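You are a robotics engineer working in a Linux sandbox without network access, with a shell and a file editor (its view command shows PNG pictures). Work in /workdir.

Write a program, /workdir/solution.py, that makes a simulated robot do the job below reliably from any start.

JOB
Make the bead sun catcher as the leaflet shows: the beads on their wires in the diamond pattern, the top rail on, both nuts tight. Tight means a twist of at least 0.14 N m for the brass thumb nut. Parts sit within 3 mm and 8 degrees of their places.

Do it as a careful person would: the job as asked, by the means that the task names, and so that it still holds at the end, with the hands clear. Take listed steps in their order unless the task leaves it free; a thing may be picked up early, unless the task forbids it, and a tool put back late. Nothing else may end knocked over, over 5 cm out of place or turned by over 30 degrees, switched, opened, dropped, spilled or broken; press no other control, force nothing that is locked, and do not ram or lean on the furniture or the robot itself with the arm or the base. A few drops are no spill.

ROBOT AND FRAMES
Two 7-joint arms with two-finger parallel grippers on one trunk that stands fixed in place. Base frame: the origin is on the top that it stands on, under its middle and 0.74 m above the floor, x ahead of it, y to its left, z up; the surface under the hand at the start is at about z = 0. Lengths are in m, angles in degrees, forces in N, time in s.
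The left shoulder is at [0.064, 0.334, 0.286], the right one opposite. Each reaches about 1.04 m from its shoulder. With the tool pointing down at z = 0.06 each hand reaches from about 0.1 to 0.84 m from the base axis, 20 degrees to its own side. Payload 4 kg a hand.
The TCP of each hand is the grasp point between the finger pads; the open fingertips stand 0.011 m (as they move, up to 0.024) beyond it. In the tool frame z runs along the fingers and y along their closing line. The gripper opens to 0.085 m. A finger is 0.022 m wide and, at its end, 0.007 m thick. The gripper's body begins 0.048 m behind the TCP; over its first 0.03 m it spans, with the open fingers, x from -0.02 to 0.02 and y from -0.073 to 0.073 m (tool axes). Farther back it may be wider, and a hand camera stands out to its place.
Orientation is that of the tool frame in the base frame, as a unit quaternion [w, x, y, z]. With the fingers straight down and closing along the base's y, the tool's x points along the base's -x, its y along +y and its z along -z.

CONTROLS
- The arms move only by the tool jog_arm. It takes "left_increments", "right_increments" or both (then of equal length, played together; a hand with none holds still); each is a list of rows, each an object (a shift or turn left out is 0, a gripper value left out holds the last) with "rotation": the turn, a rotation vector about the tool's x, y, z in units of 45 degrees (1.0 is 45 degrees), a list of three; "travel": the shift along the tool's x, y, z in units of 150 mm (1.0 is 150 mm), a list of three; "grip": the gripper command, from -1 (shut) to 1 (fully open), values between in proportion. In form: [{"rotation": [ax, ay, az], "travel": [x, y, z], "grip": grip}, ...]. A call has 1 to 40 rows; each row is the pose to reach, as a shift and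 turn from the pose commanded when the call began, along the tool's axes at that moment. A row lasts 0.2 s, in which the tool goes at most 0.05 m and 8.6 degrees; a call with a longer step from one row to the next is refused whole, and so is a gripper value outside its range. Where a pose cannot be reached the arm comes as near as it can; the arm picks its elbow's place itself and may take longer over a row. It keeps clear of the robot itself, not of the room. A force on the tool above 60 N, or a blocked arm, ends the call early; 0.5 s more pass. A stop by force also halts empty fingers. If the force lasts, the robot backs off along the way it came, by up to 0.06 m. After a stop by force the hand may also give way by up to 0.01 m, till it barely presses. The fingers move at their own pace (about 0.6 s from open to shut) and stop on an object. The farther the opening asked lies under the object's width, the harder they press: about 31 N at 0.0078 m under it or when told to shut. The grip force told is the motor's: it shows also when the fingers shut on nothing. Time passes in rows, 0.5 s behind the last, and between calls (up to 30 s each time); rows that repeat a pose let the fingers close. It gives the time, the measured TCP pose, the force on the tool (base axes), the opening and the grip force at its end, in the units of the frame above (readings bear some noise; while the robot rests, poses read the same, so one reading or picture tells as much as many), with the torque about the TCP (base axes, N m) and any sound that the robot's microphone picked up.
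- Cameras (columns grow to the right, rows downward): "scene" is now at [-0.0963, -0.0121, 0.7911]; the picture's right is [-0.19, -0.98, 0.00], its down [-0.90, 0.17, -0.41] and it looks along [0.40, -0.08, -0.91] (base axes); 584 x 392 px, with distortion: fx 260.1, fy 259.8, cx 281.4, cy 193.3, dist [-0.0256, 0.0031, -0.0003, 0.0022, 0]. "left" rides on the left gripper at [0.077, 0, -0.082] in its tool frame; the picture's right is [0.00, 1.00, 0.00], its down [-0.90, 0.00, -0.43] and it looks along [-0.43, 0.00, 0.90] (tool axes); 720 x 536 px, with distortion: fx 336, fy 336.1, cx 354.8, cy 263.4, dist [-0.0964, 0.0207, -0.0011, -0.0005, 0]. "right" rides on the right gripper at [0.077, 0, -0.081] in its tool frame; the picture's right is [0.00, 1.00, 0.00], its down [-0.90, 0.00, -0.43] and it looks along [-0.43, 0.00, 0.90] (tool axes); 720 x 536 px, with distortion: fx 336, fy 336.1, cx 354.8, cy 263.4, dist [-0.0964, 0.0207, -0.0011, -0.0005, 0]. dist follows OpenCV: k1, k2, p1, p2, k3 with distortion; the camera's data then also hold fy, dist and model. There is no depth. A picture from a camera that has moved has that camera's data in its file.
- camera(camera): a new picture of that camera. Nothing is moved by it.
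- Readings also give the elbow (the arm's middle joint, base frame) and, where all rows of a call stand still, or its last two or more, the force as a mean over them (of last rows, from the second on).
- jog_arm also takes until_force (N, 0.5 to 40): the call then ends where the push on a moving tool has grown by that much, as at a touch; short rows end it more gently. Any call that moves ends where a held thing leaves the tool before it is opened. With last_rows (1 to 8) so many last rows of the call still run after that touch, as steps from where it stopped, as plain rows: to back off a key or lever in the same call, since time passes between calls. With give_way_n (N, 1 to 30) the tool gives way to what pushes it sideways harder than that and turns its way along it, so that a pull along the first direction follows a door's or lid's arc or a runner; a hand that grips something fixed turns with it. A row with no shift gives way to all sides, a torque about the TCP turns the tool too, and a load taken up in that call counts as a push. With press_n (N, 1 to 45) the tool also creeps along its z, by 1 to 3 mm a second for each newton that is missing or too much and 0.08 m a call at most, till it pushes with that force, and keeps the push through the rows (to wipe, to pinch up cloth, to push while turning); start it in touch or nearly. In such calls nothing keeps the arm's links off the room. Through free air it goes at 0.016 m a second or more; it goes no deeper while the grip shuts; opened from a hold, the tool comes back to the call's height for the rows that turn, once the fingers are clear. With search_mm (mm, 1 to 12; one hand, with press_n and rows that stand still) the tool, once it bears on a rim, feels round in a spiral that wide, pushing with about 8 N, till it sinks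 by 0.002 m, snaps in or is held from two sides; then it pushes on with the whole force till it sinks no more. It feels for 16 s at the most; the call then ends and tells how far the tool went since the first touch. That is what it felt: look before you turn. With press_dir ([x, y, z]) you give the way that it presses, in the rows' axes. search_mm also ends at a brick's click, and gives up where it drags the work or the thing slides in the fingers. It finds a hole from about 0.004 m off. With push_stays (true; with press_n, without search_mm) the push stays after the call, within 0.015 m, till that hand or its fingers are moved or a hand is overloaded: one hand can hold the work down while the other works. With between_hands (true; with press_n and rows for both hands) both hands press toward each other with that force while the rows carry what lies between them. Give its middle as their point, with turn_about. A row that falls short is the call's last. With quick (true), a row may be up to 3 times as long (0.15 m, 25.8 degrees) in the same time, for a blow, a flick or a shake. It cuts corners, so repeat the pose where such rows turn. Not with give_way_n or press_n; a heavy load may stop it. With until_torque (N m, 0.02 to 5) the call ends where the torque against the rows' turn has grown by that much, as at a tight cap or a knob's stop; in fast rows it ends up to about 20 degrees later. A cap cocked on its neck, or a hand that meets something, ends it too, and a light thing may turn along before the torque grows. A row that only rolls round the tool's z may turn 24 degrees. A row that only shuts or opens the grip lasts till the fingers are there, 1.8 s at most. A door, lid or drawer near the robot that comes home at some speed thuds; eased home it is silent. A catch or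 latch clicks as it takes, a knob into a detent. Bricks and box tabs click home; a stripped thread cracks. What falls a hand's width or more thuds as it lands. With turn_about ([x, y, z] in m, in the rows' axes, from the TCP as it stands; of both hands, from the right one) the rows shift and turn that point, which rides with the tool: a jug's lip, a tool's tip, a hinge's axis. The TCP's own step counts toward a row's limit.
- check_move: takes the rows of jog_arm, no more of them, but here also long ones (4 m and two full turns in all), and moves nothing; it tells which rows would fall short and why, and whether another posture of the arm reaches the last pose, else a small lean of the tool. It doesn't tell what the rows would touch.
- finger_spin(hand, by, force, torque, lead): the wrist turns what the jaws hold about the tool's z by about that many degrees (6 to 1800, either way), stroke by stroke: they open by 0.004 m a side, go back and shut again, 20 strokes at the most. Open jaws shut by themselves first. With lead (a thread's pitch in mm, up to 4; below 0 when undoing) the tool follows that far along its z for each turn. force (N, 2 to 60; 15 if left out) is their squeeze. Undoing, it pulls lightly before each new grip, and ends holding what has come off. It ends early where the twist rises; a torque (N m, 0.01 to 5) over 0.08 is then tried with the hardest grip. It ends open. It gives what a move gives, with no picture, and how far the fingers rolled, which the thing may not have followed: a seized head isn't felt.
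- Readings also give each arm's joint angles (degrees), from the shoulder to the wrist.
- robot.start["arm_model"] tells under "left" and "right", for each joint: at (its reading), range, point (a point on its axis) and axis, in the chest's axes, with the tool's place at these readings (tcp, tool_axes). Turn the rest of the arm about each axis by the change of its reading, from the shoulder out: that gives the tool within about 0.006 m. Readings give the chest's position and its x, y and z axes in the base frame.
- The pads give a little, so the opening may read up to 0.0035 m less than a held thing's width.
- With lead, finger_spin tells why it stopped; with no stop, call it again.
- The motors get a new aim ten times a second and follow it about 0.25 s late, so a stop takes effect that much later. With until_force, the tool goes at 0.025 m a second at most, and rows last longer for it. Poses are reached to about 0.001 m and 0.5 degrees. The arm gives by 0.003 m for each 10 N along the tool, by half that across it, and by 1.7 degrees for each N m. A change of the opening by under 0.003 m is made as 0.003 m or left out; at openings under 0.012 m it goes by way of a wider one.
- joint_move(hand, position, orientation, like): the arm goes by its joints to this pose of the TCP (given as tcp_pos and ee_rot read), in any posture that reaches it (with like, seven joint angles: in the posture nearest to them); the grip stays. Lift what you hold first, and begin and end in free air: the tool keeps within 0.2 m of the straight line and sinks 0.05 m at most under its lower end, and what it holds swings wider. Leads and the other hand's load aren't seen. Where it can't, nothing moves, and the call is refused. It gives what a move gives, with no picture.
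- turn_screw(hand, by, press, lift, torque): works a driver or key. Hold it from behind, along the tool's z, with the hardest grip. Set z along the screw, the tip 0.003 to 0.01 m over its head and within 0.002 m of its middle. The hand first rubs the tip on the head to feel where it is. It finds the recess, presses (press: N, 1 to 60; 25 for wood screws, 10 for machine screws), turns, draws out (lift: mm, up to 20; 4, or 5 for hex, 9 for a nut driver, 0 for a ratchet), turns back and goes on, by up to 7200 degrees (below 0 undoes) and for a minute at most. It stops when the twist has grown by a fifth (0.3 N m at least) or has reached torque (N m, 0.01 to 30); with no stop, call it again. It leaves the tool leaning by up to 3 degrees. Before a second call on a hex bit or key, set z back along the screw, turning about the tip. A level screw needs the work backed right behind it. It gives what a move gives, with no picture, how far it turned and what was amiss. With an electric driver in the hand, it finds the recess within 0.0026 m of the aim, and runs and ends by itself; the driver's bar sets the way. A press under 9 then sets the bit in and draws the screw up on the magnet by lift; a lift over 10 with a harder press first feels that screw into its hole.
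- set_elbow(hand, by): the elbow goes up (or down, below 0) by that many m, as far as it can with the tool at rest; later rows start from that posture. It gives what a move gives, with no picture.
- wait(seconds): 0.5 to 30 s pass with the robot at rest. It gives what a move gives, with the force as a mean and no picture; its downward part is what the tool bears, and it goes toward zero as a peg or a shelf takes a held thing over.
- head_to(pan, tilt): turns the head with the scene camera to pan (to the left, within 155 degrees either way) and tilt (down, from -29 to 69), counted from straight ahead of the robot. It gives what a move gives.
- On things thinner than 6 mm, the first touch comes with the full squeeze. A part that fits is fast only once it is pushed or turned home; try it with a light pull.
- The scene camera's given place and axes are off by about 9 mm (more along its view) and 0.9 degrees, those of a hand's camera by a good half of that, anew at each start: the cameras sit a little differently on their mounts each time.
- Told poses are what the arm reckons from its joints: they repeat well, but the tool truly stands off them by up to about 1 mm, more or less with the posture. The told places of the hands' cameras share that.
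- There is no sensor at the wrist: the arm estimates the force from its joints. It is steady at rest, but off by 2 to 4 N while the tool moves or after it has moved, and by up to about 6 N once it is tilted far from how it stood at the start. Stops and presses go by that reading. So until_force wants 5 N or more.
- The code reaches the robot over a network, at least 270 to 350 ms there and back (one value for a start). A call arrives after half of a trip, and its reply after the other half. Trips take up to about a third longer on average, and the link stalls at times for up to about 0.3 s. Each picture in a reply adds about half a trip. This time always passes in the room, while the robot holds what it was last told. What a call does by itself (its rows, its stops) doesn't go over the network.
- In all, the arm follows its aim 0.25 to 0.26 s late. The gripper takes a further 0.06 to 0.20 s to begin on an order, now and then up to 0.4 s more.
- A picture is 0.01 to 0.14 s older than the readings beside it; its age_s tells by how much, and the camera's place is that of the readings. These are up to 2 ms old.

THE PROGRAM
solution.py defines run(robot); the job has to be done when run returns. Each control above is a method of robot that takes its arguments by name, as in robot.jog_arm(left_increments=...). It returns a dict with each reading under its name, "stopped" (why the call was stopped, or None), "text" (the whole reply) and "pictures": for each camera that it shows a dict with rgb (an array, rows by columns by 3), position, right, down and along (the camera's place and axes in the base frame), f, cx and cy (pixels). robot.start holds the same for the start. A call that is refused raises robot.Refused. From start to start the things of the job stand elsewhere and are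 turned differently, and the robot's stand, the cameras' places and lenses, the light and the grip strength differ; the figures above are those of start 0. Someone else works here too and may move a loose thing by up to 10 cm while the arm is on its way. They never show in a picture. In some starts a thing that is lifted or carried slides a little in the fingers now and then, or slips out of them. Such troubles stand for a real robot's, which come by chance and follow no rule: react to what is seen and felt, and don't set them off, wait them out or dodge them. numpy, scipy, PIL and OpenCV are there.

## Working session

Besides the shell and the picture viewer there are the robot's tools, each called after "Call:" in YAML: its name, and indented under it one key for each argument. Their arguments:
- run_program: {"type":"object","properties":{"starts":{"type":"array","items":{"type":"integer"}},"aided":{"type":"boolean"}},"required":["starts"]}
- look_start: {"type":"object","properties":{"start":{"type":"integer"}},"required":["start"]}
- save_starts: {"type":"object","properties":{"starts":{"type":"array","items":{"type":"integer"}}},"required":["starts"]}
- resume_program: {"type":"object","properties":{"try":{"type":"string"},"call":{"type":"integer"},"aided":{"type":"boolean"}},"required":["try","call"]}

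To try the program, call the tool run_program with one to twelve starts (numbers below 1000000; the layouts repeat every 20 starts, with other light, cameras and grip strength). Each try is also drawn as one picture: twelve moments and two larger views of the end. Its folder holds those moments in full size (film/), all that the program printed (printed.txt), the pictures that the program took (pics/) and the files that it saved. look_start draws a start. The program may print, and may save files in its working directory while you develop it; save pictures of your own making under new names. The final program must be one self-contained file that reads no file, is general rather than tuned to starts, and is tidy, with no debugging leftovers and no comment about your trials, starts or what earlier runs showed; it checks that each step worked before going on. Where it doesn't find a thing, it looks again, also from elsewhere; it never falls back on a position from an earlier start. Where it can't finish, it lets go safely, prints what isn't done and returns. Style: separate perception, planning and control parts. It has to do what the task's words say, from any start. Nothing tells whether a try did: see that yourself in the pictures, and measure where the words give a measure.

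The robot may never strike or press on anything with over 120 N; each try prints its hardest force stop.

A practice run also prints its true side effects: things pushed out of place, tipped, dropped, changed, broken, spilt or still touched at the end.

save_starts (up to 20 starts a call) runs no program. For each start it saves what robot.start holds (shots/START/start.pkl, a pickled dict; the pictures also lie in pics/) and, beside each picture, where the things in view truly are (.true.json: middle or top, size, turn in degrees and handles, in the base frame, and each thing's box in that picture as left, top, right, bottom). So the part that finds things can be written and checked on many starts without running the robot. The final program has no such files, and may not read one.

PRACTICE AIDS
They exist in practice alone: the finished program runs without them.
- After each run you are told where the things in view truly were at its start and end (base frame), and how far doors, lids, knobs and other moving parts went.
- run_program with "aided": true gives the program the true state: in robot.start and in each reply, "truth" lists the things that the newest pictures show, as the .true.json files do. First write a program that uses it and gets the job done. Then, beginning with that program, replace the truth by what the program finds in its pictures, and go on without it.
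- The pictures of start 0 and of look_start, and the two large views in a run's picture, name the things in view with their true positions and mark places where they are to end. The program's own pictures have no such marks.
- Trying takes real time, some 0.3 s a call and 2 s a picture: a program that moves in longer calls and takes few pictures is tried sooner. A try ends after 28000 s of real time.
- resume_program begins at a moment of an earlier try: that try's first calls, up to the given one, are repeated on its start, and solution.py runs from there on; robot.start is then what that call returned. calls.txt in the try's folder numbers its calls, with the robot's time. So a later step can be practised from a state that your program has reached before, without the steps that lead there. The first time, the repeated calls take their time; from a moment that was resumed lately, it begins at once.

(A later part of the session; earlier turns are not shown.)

```bash
cd /workdir; cat > dev/digest.sh <<'EOF'
#!/bin/bash
# anomalies of a run
for d in /workdir/runs/$1_*; do echo "== $(basename $d) $(grep -m1 ' world ' $d/log.txt)"; grep -E "FAILED|NOT SEATED|LOST|REPLAN| survey | gone | new | check |held None|base .* False|stopped in|joint_move|Refused|PROBLEM" $d/log.txt | sed -E 's/stopped in row [0-9]+ \((left|right) hand\)//; s/; the commanded.*//; s/J \([^)]*\)//' | awk '$1>25' | cut -c1-${2:-170}; done
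EOF
chmod +x dev/digest.sh; dev/digest.sh 015; for s in 0 7; do grep -E "spin| nut \[|spun|seat nut" runs/015_start$s/log.txt | sed 's/the twist at the wrist rose to the torque asked for/ROSE/g; s/J ([^)]*)//' | cut -c1-200; done
```

```text
== 015_start0 41 world [0.3047 -0.0868 0.0341] 0.5057 (17 2 2 1)
117 PICK FAILED 0.0005
149   #58 jog_arm r 10 {'until_force': 6} [0.3039 -0.1157 0.0641]  F (-1 2 2) op 0.0232 31 : the force on the tool changed by as much as was asked
158 new white bead [0.3617 -0.4065 0.0131] [-0.0000 -0.0003 1.0000] 0.5842
405 gone rail [0.0863 -0.0121 0.0045] 0.2119 1.0
441 new spacer [0.2090 0.4149 0.0257] [0.7859 0.1873 0.5893] 0.4015
524 new rail [0.0841 -0.0116 0.0029] [0.0191 0.0013 0.9998] 0.7256
558   #284 check left hand would fall short: row 29, 30, 31, 32, 33, 34, 35 (row 29: joint 6, 7 at its end (1 is at the shoulder); short by 0.001 m and 13.0 degrees; anot
558   #285 check left hand would fall short: row 22, 23, 24 (row 22: joint 6, 7 at its end (1 is at the shoulder); short by 0.063 m and 0.0 degrees; another posture of th
558   #286 check left hand would fall short: row 26, 27, 28, 29, 30, 31 (row 26: joint 6, 7 at its end (1 is at the shoulder); short by 0.026 m and 8.0 degrees; another p
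558   #287 check left hand would fall short: row 20, 21, 22 (row 20: joint 6, 7 at its end (1 is at the shoulder); short by 0.063 m and 0.0 degrees; another posture of th
575   #290 joint_move l 0  [0.4206 0.2195 0.2997]  F (1 0 0) op 0.0364 0  
588   #298 check left hand would fall short: row 15, 16, 17, 18, 19, 20, 21, 22 (row 15: joint 6, 7 at its end (1 is at the shoulder); short by 0.001 m and 67.0 degrees; 
588   #299 check left hand would fall short: row 16, 17, 18, 19, 20, 21, 22, 23, 24 (row 16: joint 6, 7 at its end (1 is at the shoulder); short by 0.001 m and 72.0 degre
588   #300 check left hand would fall short: row 23, 24, 25 (row 23: joint 6, 7 at its end (1 is at the shoulder); short by 0.035 m and 1.0 degrees; another posture of th
588   #301 check left hand would fall short: row 23, 24, 25, 26, 27, 28, 29 (row 23: joint 7 at its end (1 is at the shoulder); short by 0.0 m and 6.0 degrees; another po
605   #304 joint_move l 0  [0.4195 0.2204 0.2993]  F (0 -2 1) op 0.0216 31  
613   #309 jog_arm l 11 {'until_force': 6} [0.3138 0.0279 0.1682]  F (2 -3 2) op 0.0216 31 : the force on the tool changed by as much as was asked
621   #315 jog_arm l 11 {'until_force': 6} [0.3135 0.0283 0.1681]  F (1 -3 1) op 0.0216 31 : the force on the tool changed by as much as was asked
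629   #321 jog_arm l 11 {'until_force': 6} [0.3140 0.0296 0.1686]  F (1 -2 1) op 0.0216 31 : the force on the tool changed by as much as was asked
645 base [-0.5887 -2.6 -0.1922] 0.0036 0.5114 False
== 015_start3 32 world [0.3492 0.0074 0.0341] 0.5366 (17 2 2 1)
530   #268 check left hand would fall short: row 5, 6, 7, 8, 9, 10, 11, 12, 13, 14, 15, 16, 17, 18, 19, 20 (row 5: joint 6, 7 at its end (1 is at the shoulder); short by 
530   #269 check left hand would fall short: row 17, 18, 19, 20, 21, 22, 23, 24, 25, 26, 27, 28 (row 17: joint 6, 7 at its end (1 is at the shoulder); short by 0.002 m an
530   #270 check left hand would fall short: row 14, 15, 16, 17, 18, 19, 20, 21, 22, 23 (row 14: joint 6, 7 at its end (1 is at the shoulder); short by 0.002 m and 147.0 
530   #271 check left hand would fall short: row 17, 18, 19, 20, 21, 22, 23, 24, 25, 26, 27 (row 17: joint 6, 7 at its end (1 is at the shoulder); short by 0.001 m and 10
545   #274 joint_move l 0  [0.4203 0.2198 0.3000]  F (1 -1 -1) op 0.0319 0  
603 survey (2 1 2 1)
949 survey (2 0 1 0)
985 REPLAN [-60.0 -40.1 0.0000] False
1000 new nut [0.4204 0.2577 0.0203] [-0.4874 0.8728 0.0281] 0.5719
1019   #426 check left hand would fall short: row 15, 16, 17, 18 (row 15: joint 6, 7 at its end (1 is at the shoulder); short by 0.001 m and 28.0 degrees; another posture
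1019   #427 check left hand would fall short: row 3, 16, 17, 18 (row 3: joint 4 at its end (1 is at the shoulder); short by 0.018 m and 0.0 degrees; another posture of th
1037   #438 check left hand would fall short: row 2, 3, 4, 5, 6 (row 2: joint 6, 7 at its end (1 is at the shoulder); short by 0.007 m and 0.0 degrees; another posture of
1037   #439 check left hand would fall short: row 2, 3, 4, 9, 10, 11, 12, 13, 14, 15, 16, 17 (row 2: joint 6, 7 at its end (1 is at the shoulder); short by 0.007 m and 0.
1037   #440 check left hand would fall short: row 1, 2, 3, 15, 16, 17, 18, 19, 20, 21, 22, 23, 24 (row 1: joint 6, 7 at its end (1 is at the shoulder); short by 0.007 m a
1037   #441 check left hand would fall short: row 2, 3, 16, 17, 18, 19, 20, 21, 22, 23, 24, 25, 26, 27, 28 (row 2: joint 6, 7 at its end (1 is at the shoulder); short by 
1037   #442 check left hand would fall short: row 2, 3, 4, 5, 6, 7, 8, 9, 10 (row 2: joint 6, 7 at its end (1 is at the shoulder); short by 0.007 m and 0.0 degrees; anoth
1037   #443 check left hand would fall short: row 2, 3, 4, 5, 6, 7, 8, 9, 10, 11, 12, 13 (row 2: joint 6, 7 at its end (1 is at the shoulder); short by 0.007 m and 0.0 de
1037   #444 check left hand would fall short: row 2, 3, 4, 5, 6, 7, 8, 9, 10 (row 2: joint 6, 7 at its end (1 is at the shoulder); short by 0.007 m and 0.0 degrees; anoth
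1037   #445 check left hand would fall short: row 2, 3, 4, 5, 6, 7, 8, 9, 10, 11, 12, 13 (row 2: joint 6, 7 at its end (1 is at the shoulder); short by 0.007 m and 0.0 de
1037   #446 check left hand would fall short: row 2, 3, 4, 5, 6, 7, 8, 9, 10, 11, 12, 13, 14 (row 2: joint 6, 7 at its end (1 is at the shoulder); short by 0.007 m and 0.
1037   #447 check left hand would fall short: row 2, 3, 4, 5, 6, 7, 8, 9, 10, 11, 12, 13, 14, 15, 16, 17, 18 (row 2: joint 6, 7 at its end (1 is at the shoulder); short b
1037   #448 check left hand would fall short: row 2, 3, 4, 5, 6, 7, 8, 9, 10, 11, 12, 13, 14, 15, 16 (row 2: joint 6, 7 at its end (1 is at the shoulder); short by 0.007 
1037   #449 check left hand would fall short: row 2, 3, 4, 5, 6, 7, 8, 9, 10, 11, 12, 13, 14, 15, 16, 17, 18, 19, 20 (row 2: joint 6, 7 at its end (1 is at the shoulder);
1037   #450 check left hand would fall short: row 1, 2, 3, 4, 5, 6, 16 (row 1: joint 6, 7 at its end (1 is at the shoulder); short by 0.007 m and 0.0 degrees; another pos
1037   #451 check left hand would fall short: row 1, 2, 3, 4, 5, 6, 17, 18, 19, 20, 21, 22, 23, 24, 25, 26, 27, 28 (row 1: joint 6, 7 at its end (1 is at the shoulder); s
1061 survey (2 0 1 0)
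1074   #471 check left hand would fall short: row 11, 12, 13, 14, 15, 16, 17, 18, 19, 20, 21, 22, 23, 24 (row 11: joint 6, 7 at its end (1 is at the shoulder); short by 0
1074   #472 check left hand would fall short: row 11, 12, 13, 14, 15, 16, 17, 18, 19, 20, 21, 22, 23, 24, 25 (row 11: joint 6, 7 at its end (1 is at the shoulder); short 
1074   #473 check left hand would fall short: row 14, 15, 16, 17, 18, 19, 20, 21 (row 14: joint 6, 7 at its end (1 is at the shoulder); short by 0.002 m and 111.0 degrees
1074   #474 check left hand would fall short: row 14, 15, 16, 17, 18, 19, 20, 21 (row 14: joint 6, 7 at its end (1 is at the shoulder); short by 0.002 m and 104.0 degrees
1089   #477 joint_move l 0  [0.4199 0.2203 0.3004]  F (0 2 0) op 0.0847 0  
== 015_start4 30 world [0.3495 0.0070 0.0342] 0.4703 (17 2 2 1)
203   #94 jog_arm l 10 {'until_force': 6} [0.3510 0.0661 0.0642]  F (0 0 3) op 0.0231 44 : the force on the tool changed by as much as was asked
399 held None
442 gone spacer [0.4302 0.2701 0.0439] 0.4516 1.0
450   #236 check left hand would fall short: row 16, 17, 18, 19, 20, 21, 22, 23 (row 16: joint 6, 7 at its end (1 is at the shoulder); short by 0.002 m and 71.0 degrees; 
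450   #237 check left hand would fall short: row 18, 19, 20, 21, 22, 23, 25, 26 (row 18: joint 6, 7 at its end (1 is at the shoulder); short by 0.001 m and 60.0 degrees; 
450   #238 check left hand would fall short: row 24, 25, 26 (row 24: joint 2, 7 at its end (1 is at the shoulder); short by 0.011 m and 1.0 degrees; another posture of th
450   #239 check left hand would fall short: row 30, 31, 32 (row 30: joint 2, 7 at its end (1 is at the shoulder); short by 0.011 m and 1.0 degrees; another posture of th
467   #242 joint_move l 0  [0.4196 0.2202 0.3004]  F (0 0 1) op 0.0231 44  
470 held None
475   #247 jog_arm l 8 {'until_force': 6} [0.3508 0.0539 0.1286]  F (4 0 0) op 0.0231 44 : the force on the tool changed by as much as was asked
477 held None
484   #253 jog_arm l 8 {'until_force': 6} [0.3506 0.0541 0.1109]  F (0 0 1) op 0.0231 44 : the force on the tool changed by as much as was asked
489   #259 check left hand would fall short: row 14, 15, 16 (row 14: joint 4 at its end (1 is at the shoulder); short by 0.005 m and 141.0 degrees; another posture of the
489   #260 check left hand would fall short: row 15, 16, 17, 18, 19 (row 15: joint 7 at its end (1 is at the shoulder); short by 0.0 m and 52.0 degrees; another posture o
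506   #268 check left hand would fall short: row 8, 9, 10, 11, 12, 13, 14, 15 (row 8: the arm would meet the robot's body; short by 0.004 m and 4.0 degrees; another postu
506   #269 check left hand would fall short: row 9, 10, 11, 12, 13, 14, 15, 16 (row 9: joint 6, 7 at its end (1 is at the shoulder); short by 0.002 m and 16.0 degrees; an
524 base [0.1683 -1.2 -0.3344] -0.0675 0.6785 False
587 survey (2 1 2 1)
== 015_start7 30 world [0.3494 0.0071 0.0343] 0.5251 (17 2 2 1)
91   #32 jog_arm l 10 {'until_force': 6} [0.3496 -0.0512 0.0639]  F (-2 0 0) op 0.0232 23 : the force on the tool changed by as much as was asked
300 gone nut [0.2211 0.3297 0.0088] 0.6795 1.0
341 PICK FAILED 0.0008
347 new white bead [0.4223 -0.2464 0.0229] [-0.0000 -0.0003 1.0000] 0.7084
499 new nut [0.2217 0.3302 0.0076] [0.0000 -0.0000 1.0000] 0.6431
549 base [0.1027 0.5727 0.2441] -0.0669 0.6728 False
568 held None
838   #358 check left hand would fall short: row 28, 29, 30, 31 (row 28: joint 6, 7 at its end (1 is at the shoulder); short by 0.012 m and 169.0 degrees; another posture
838   #359 check left hand would fall short: row 18, 19, 20, 21, 22 (row 18: joint 6, 7 at its end (1 is at the shoulder); short by 0.001 m and 115.0 degrees; another pos
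838   #360 check left hand would fall short: row 12, 13, 14, 15, 16, 17, 18, 19, 20, 21, 22, 23, 24, 25, 26, 27, 28, 29 (row 12: joint 6, 7 at its end (1 is at the should
838   #361 check left hand would fall short: row 10, 11, 12, 13, 14, 15, 16, 17, 18, 19, 20, 21 (row 10: joint 6, 7 at its end (1 is at the shoulder); short by 0.002 m an
852   #364 joint_move l 0  [0.4199 0.2199 0.2999]  F (0 0 -1) op 0.0336 0  
890 REPLAN [0.0000 -37.6 0.0000] False
925   #403 jog_arm l 7 {'until_force': 6} [0.3509 0.1062 0.1467]  F (1 0 2) op 0.0215 23 : the force on the tool changed by as much as was asked
41     nut [0.4035 -0.2786 0.0177] 1.0000 0.4981
41     nut [0.2287 0.1683 0.0183] 1.0000 0.5723
684 sharpen nut [0.4035 -0.2786 0.0177] [0.4034 -0.2787 0.0177] [-0.0001 -0.0002 1.0000] 0.6057 (2.0 1.0)
768   #361 finger_spin r 0 {'by': 1080, 'torque': 0.07, 'lead': 1.25} [0.2985 -0.1846 0.1444]  F (0 1 0) op 0.0325 0  fingers rolled: 1030.0 | strokes: 6
768 nut [0.0484 0.2888 3.3] 0.5119 [-0.2063 0.3188 19.0]
770 spun False 0.0033
842   #364 finger_spin r 0 {'by': 1080, 'torque': 0.07, 'lead': 1.25} [0.2965 -0.1835 0.1397]  F (0 0 1) op 0.0325 0  fingers rolled: 940.0 | strokes: 6
842 nut [0.2087 0.3361 0.8991] 0.5122 [1.1 0.2681 16.8]
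844 spun False 0.0009
879   #367 finger_spin r 0 {'by': 1080, 'torque': 0.07, 'lead': 1.25} [0.2954 -0.1829 0.1425]  F (0 1 0) op 0.0325 0 ROSE fingers rolled: 194.0 | strokes: 4 | stopped: ROSE
879 nut [-0.1718 -0.0941 0.5270] 0.4556 [-0.2847 0.3080 19.8]
881 spun True 0.0005
894   #370 finger_spin r 0 {'by': 200, 'torque': 0.17, 'force': 60} [0.2946 -0.1825 0.1420]  F (-1 1 1) op 0.0325 0 ROSE fingers rolled: 11.0 | strokes: 2 | stopped: ROSE
907   #371 finger_spin r 0 {'by': 120, 'torque': 0.22, 'force': 60} [0.2945 -0.1822 0.1414]  F (-1 1 1) op 0.0325 0 ROSE fingers rolled: 2.0 | strokes: 2 | stopped: ROSE
908 seat nut 1 [-0.2915 0.5649 -0.6726] 0.5002 (1.4 1.0)
914 sharpen nut [0.2287 0.1683 0.0183] [0.2282 0.1681 0.0182] [-0.0003 0.0002 1.0000] 0.5812 (2.0 1.0)
990   #386 finger_spin r 0 {'by': 1080, 'torque': 0.07, 'lead': 1.25} [0.3138 0.0128 0.1448]  F (-1 0 0) op 0.0325 0  fingers rolled: 820.0 | strokes: 6
990 nut [0.0921 0.1968 3.4] 0.5216 [0.2074 0.3199 19.4]
992 spun False 0.0034
1064   #389 finger_spin r 0 {'by': 1080, 'torque': 0.07, 'lead': 1.25} [0.3126 0.0138 0.1395]  F (0 0 1) op 0.0319 0  fingers rolled: 900.0 | strokes: 6
1064 nut [-0.0516 0.2003 1.3] 0.4815 [0.2615 -0.0564 16.2]
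1066 spun False 0.0013
1116   #392 finger_spin r 0 {'by': 1080, 'torque': 0.07, 'lead': 1.25} [0.3116 0.0137 0.1408]  F (-2 0 1) op 0.0325 0 ROSE fingers rolled: 425.0 | strokes: 5 | stopped: ROSE
1116 nut [-0.0302 -0.2999 0.3998] 0.4599 [0.5705 0.3493 18.4]
1118 spun True 0.0004
1132   #395 finger_spin r 0 {'by': 200, 'torque': 0.17, 'force': 60} [0.3126 0.0134 0.1419]  F (-1 0 1) op 0.0325 0 ROSE fingers rolled: 2.0 | strokes: 2 | stopped: ROSE
1144   #396 finger_spin r 0 {'by': 120, 'torque': 0.22, 'force': 60} [0.3123 0.0135 0.1418]  F (-2 1 0) op 0.0325 0 ROSE fingers rolled: 1.0 | strokes: 2 | stopped: ROSE
1146 seat nut 2 [-0.2911 -0.0138 0.2745] 0.5967 (2.0 1.0)
30     nut [0.2211 0.3297 0.0088] 1.0000 0.6309
30     nut [0.4301 -0.1039 0.0181] 1.0000 0.6129
300 gone nut [0.2211 0.3297 0.0088] 0.6795 1.0
499 new nut [0.2217 0.3302 0.0076] [0.0000 -0.0000 1.0000] 0.6431
611 sharpen nut [0.4301 -0.1039 0.0181] [0.4285 -0.1040 0.0181] [-0.0001 0.0000 1.0000] 0.5874 (1.9 1.0)
688   #345 finger_spin l 0 {'by': 1080, 'torque': 0.07, 'lead': 1.25} [0.3496 -0.0915 0.1452]  F (-1 0 1) op 0.0339 0  fingers rolled: 830.0 | strokes: 6
688 nut [0.0436 0.1381 4.0] 0.5756 [-0.0275 -0.0497 19.1]
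690 spun False 0.0040
760   #348 finger_spin l 0 {'by': 1080, 'torque': 0.07, 'lead': 1.25} [0.3498 -0.0917 0.1417]  F (-1 0 -1) op 0.0328 0  fingers rolled: 900.0 | strokes: 6
760 nut [0.0556 0.1726 1.3] 0.5319 [-0.0429 -0.0425 18.3]
762 spun False 0.0013
811   #351 finger_spin l 0 {'by': 1080, 'torque': 0.07, 'lead': 1.25} [0.3496 -0.0924 0.1410]  F (0 -1 0) op 0.0336 0 ROSE fingers rolled: 425.0 | strokes: 5 | stopped: ROSE
811 nut [0.1352 -0.1245 -0.4357] 0.5059 [0.1813 0.1407 19.3]
813 spun True -0.0004
826   #354 finger_spin l 0 {'by': 200, 'torque': 0.17, 'force': 60} [0.3494 -0.0928 0.1415]  F (0 0 -1) op 0.0328 0 ROSE fingers rolled: 2.0 | strokes: 2 | stopped: ROSE
836   #355 finger_spin l 0 {'by': 120, 'torque': 0.22, 'force': 60} [0.3485 -0.0927 0.1416]  F (0 0 -1) op 0.0336 0  fingers rolled: 120.0 | strokes: 2
838 seat nut 1 [0.1610 0.0047 0.1710] 0.6241 (2.0 1.0)
863 sharpen nut [0.2217 0.3302 0.0076] [0.2218 0.3292 0.0075] [0.0000 -0.0002 1.0000] 0.5489 (2.0 1.0)
877 sharpen nut [0.2218 0.3292 0.0075] [0.2226 0.3315 0.0075] [0.0001 -0.0002 1.0000] 0.5354 (1.9 1.0)
904 sharpen nut [0.2901 0.2099 0.0200] [0.2874 0.2102 0.0200] [0.0003 0.0001 1.0000] 0.5834 (2.0 1.0)
909 sharpen nut [0.2874 0.2102 0.0200] [0.2851 0.2103 0.0168] [-0.0003 0.0001 1.0000] 0.6334 (1.9 1.0)
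988   #404 finger_spin l 0 {'by': 1080, 'torque': 0.07, 'lead': 1.25} [0.3517 0.1068 0.1451]  F (-1 0 0) op 0.0328 0  fingers rolled: 1000.0 | strokes: 6
988 nut [0.0039 0.1371 3.5] 0.5231 [0.7090 0.1187 19.4]
990 spun False 0.0035
1061   #407 finger_spin l 0 {'by': 1080, 'torque': 0.07, 'lead': 1.25} [0.3534 0.1080 0.1415]  F (-1 -1 1) op 0.0325 0  fingers rolled: 900.0 | strokes: 6
1061 nut [0.0771 0.1273 1.0] 0.5426 [-0.0784 -0.1134 18.4]
1062 spun False 0.0010
1099   #410 finger_spin l 0 {'by': 1080, 'torque': 0.07, 'lead': 1.25} [0.3533 0.1079 0.1415]  F (-1 0 0) op 0.0325 0 ROSE fingers rolled: 245.0 | strokes: 4 | stopped: ROSE
1099 nut [0.3244 -0.1696 -0.2165] 0.5523 [0.0615 0.0194 19.7]
1101 spun True -0.0002
1117   #413 finger_spin l 0 {'by': 200, 'torque': 0.17, 'force': 60} [0.3532 0.1078 0.1411]  F (0 0 1) op 0.0325 0 ROSE fingers rolled: 42.0 | strokes: 2 | stopped: ROSE
1127   #414 finger_spin l 0 {'by': 120, 'torque': 0.22, 'force': 60} [0.3530 0.1084 0.1411]  F (1 0 1) op 0.0325 0  fingers rolled: 120.0 | strokes: 2
1129 seat nut 2 [0.1703 -0.0244 -0.0106] 0.6142 (2.0 1.0)
```

View /workdir/runs/015_start0/film.png

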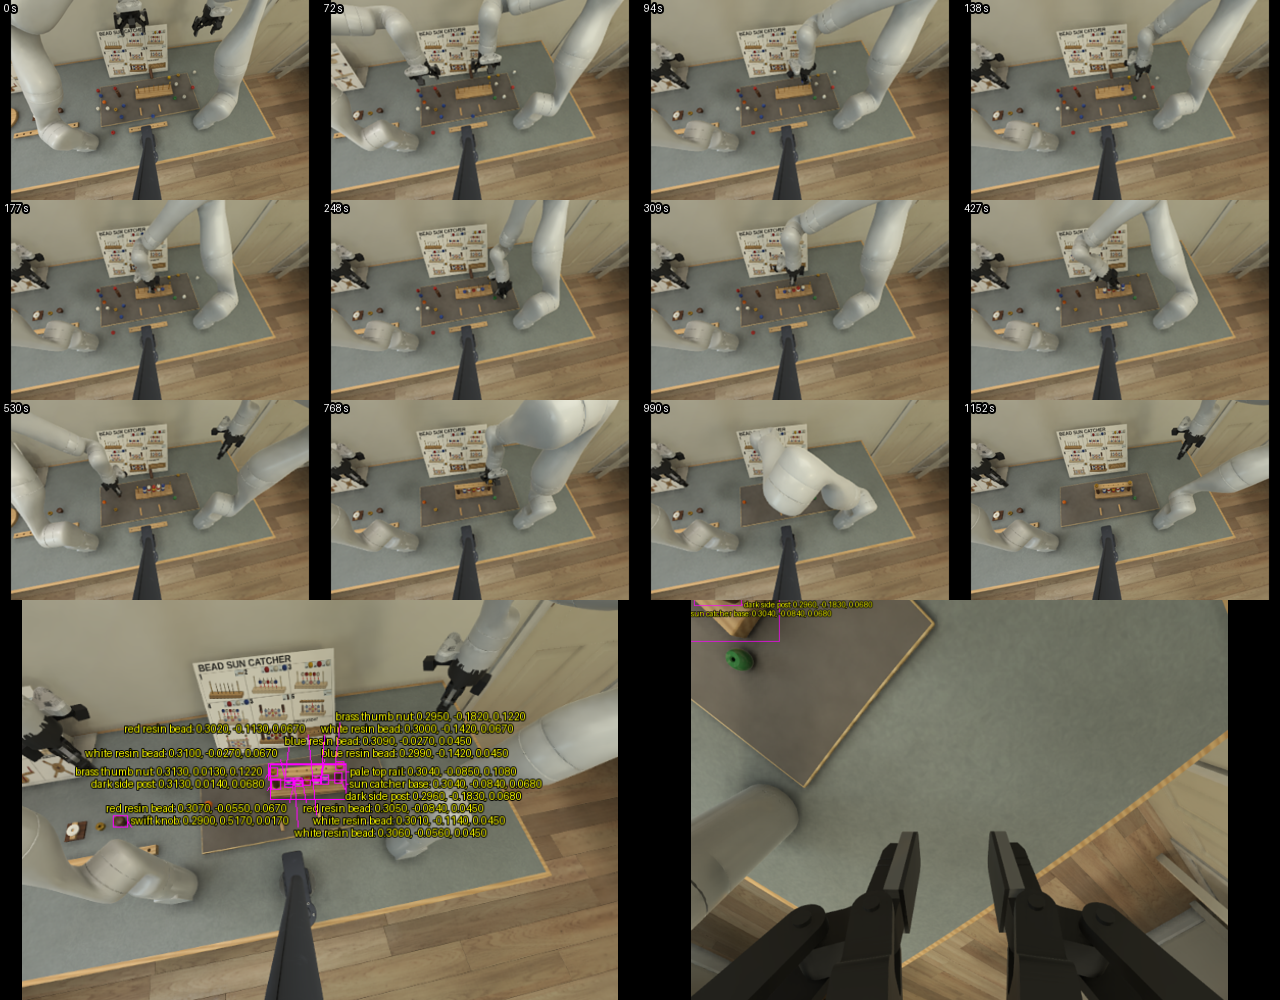

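```bash
cd /workdir; ls; wc -l dev/*.py
```

```text
data
dev
mont.py
pics
runs
shots
solution.py
start0
v
   148 dev/ctrl.py
    35 dev/data.py
   349 dev/detect.py
    31 dev/devlog.py
    18 dev/dims.py
   133 dev/geo.py
    18 dev/harness.py
   302 dev/job.py
    23 dev/kin0.py
    42 dev/lib0.py
    51 dev/lib1.py
   126 dev/model.py
    18 dev/ortho.py
   257 dev/percep.py
    23 dev/phase.py
   414 dev/plan.py
    11 dev/prep.py
    14 dev/shots.py
     7 dev/show.py
    25 dev/t_disc.py
    32 dev/t_plan.py
     8 dev/t_top.py
   155 dev/world.py
  2240 total
```

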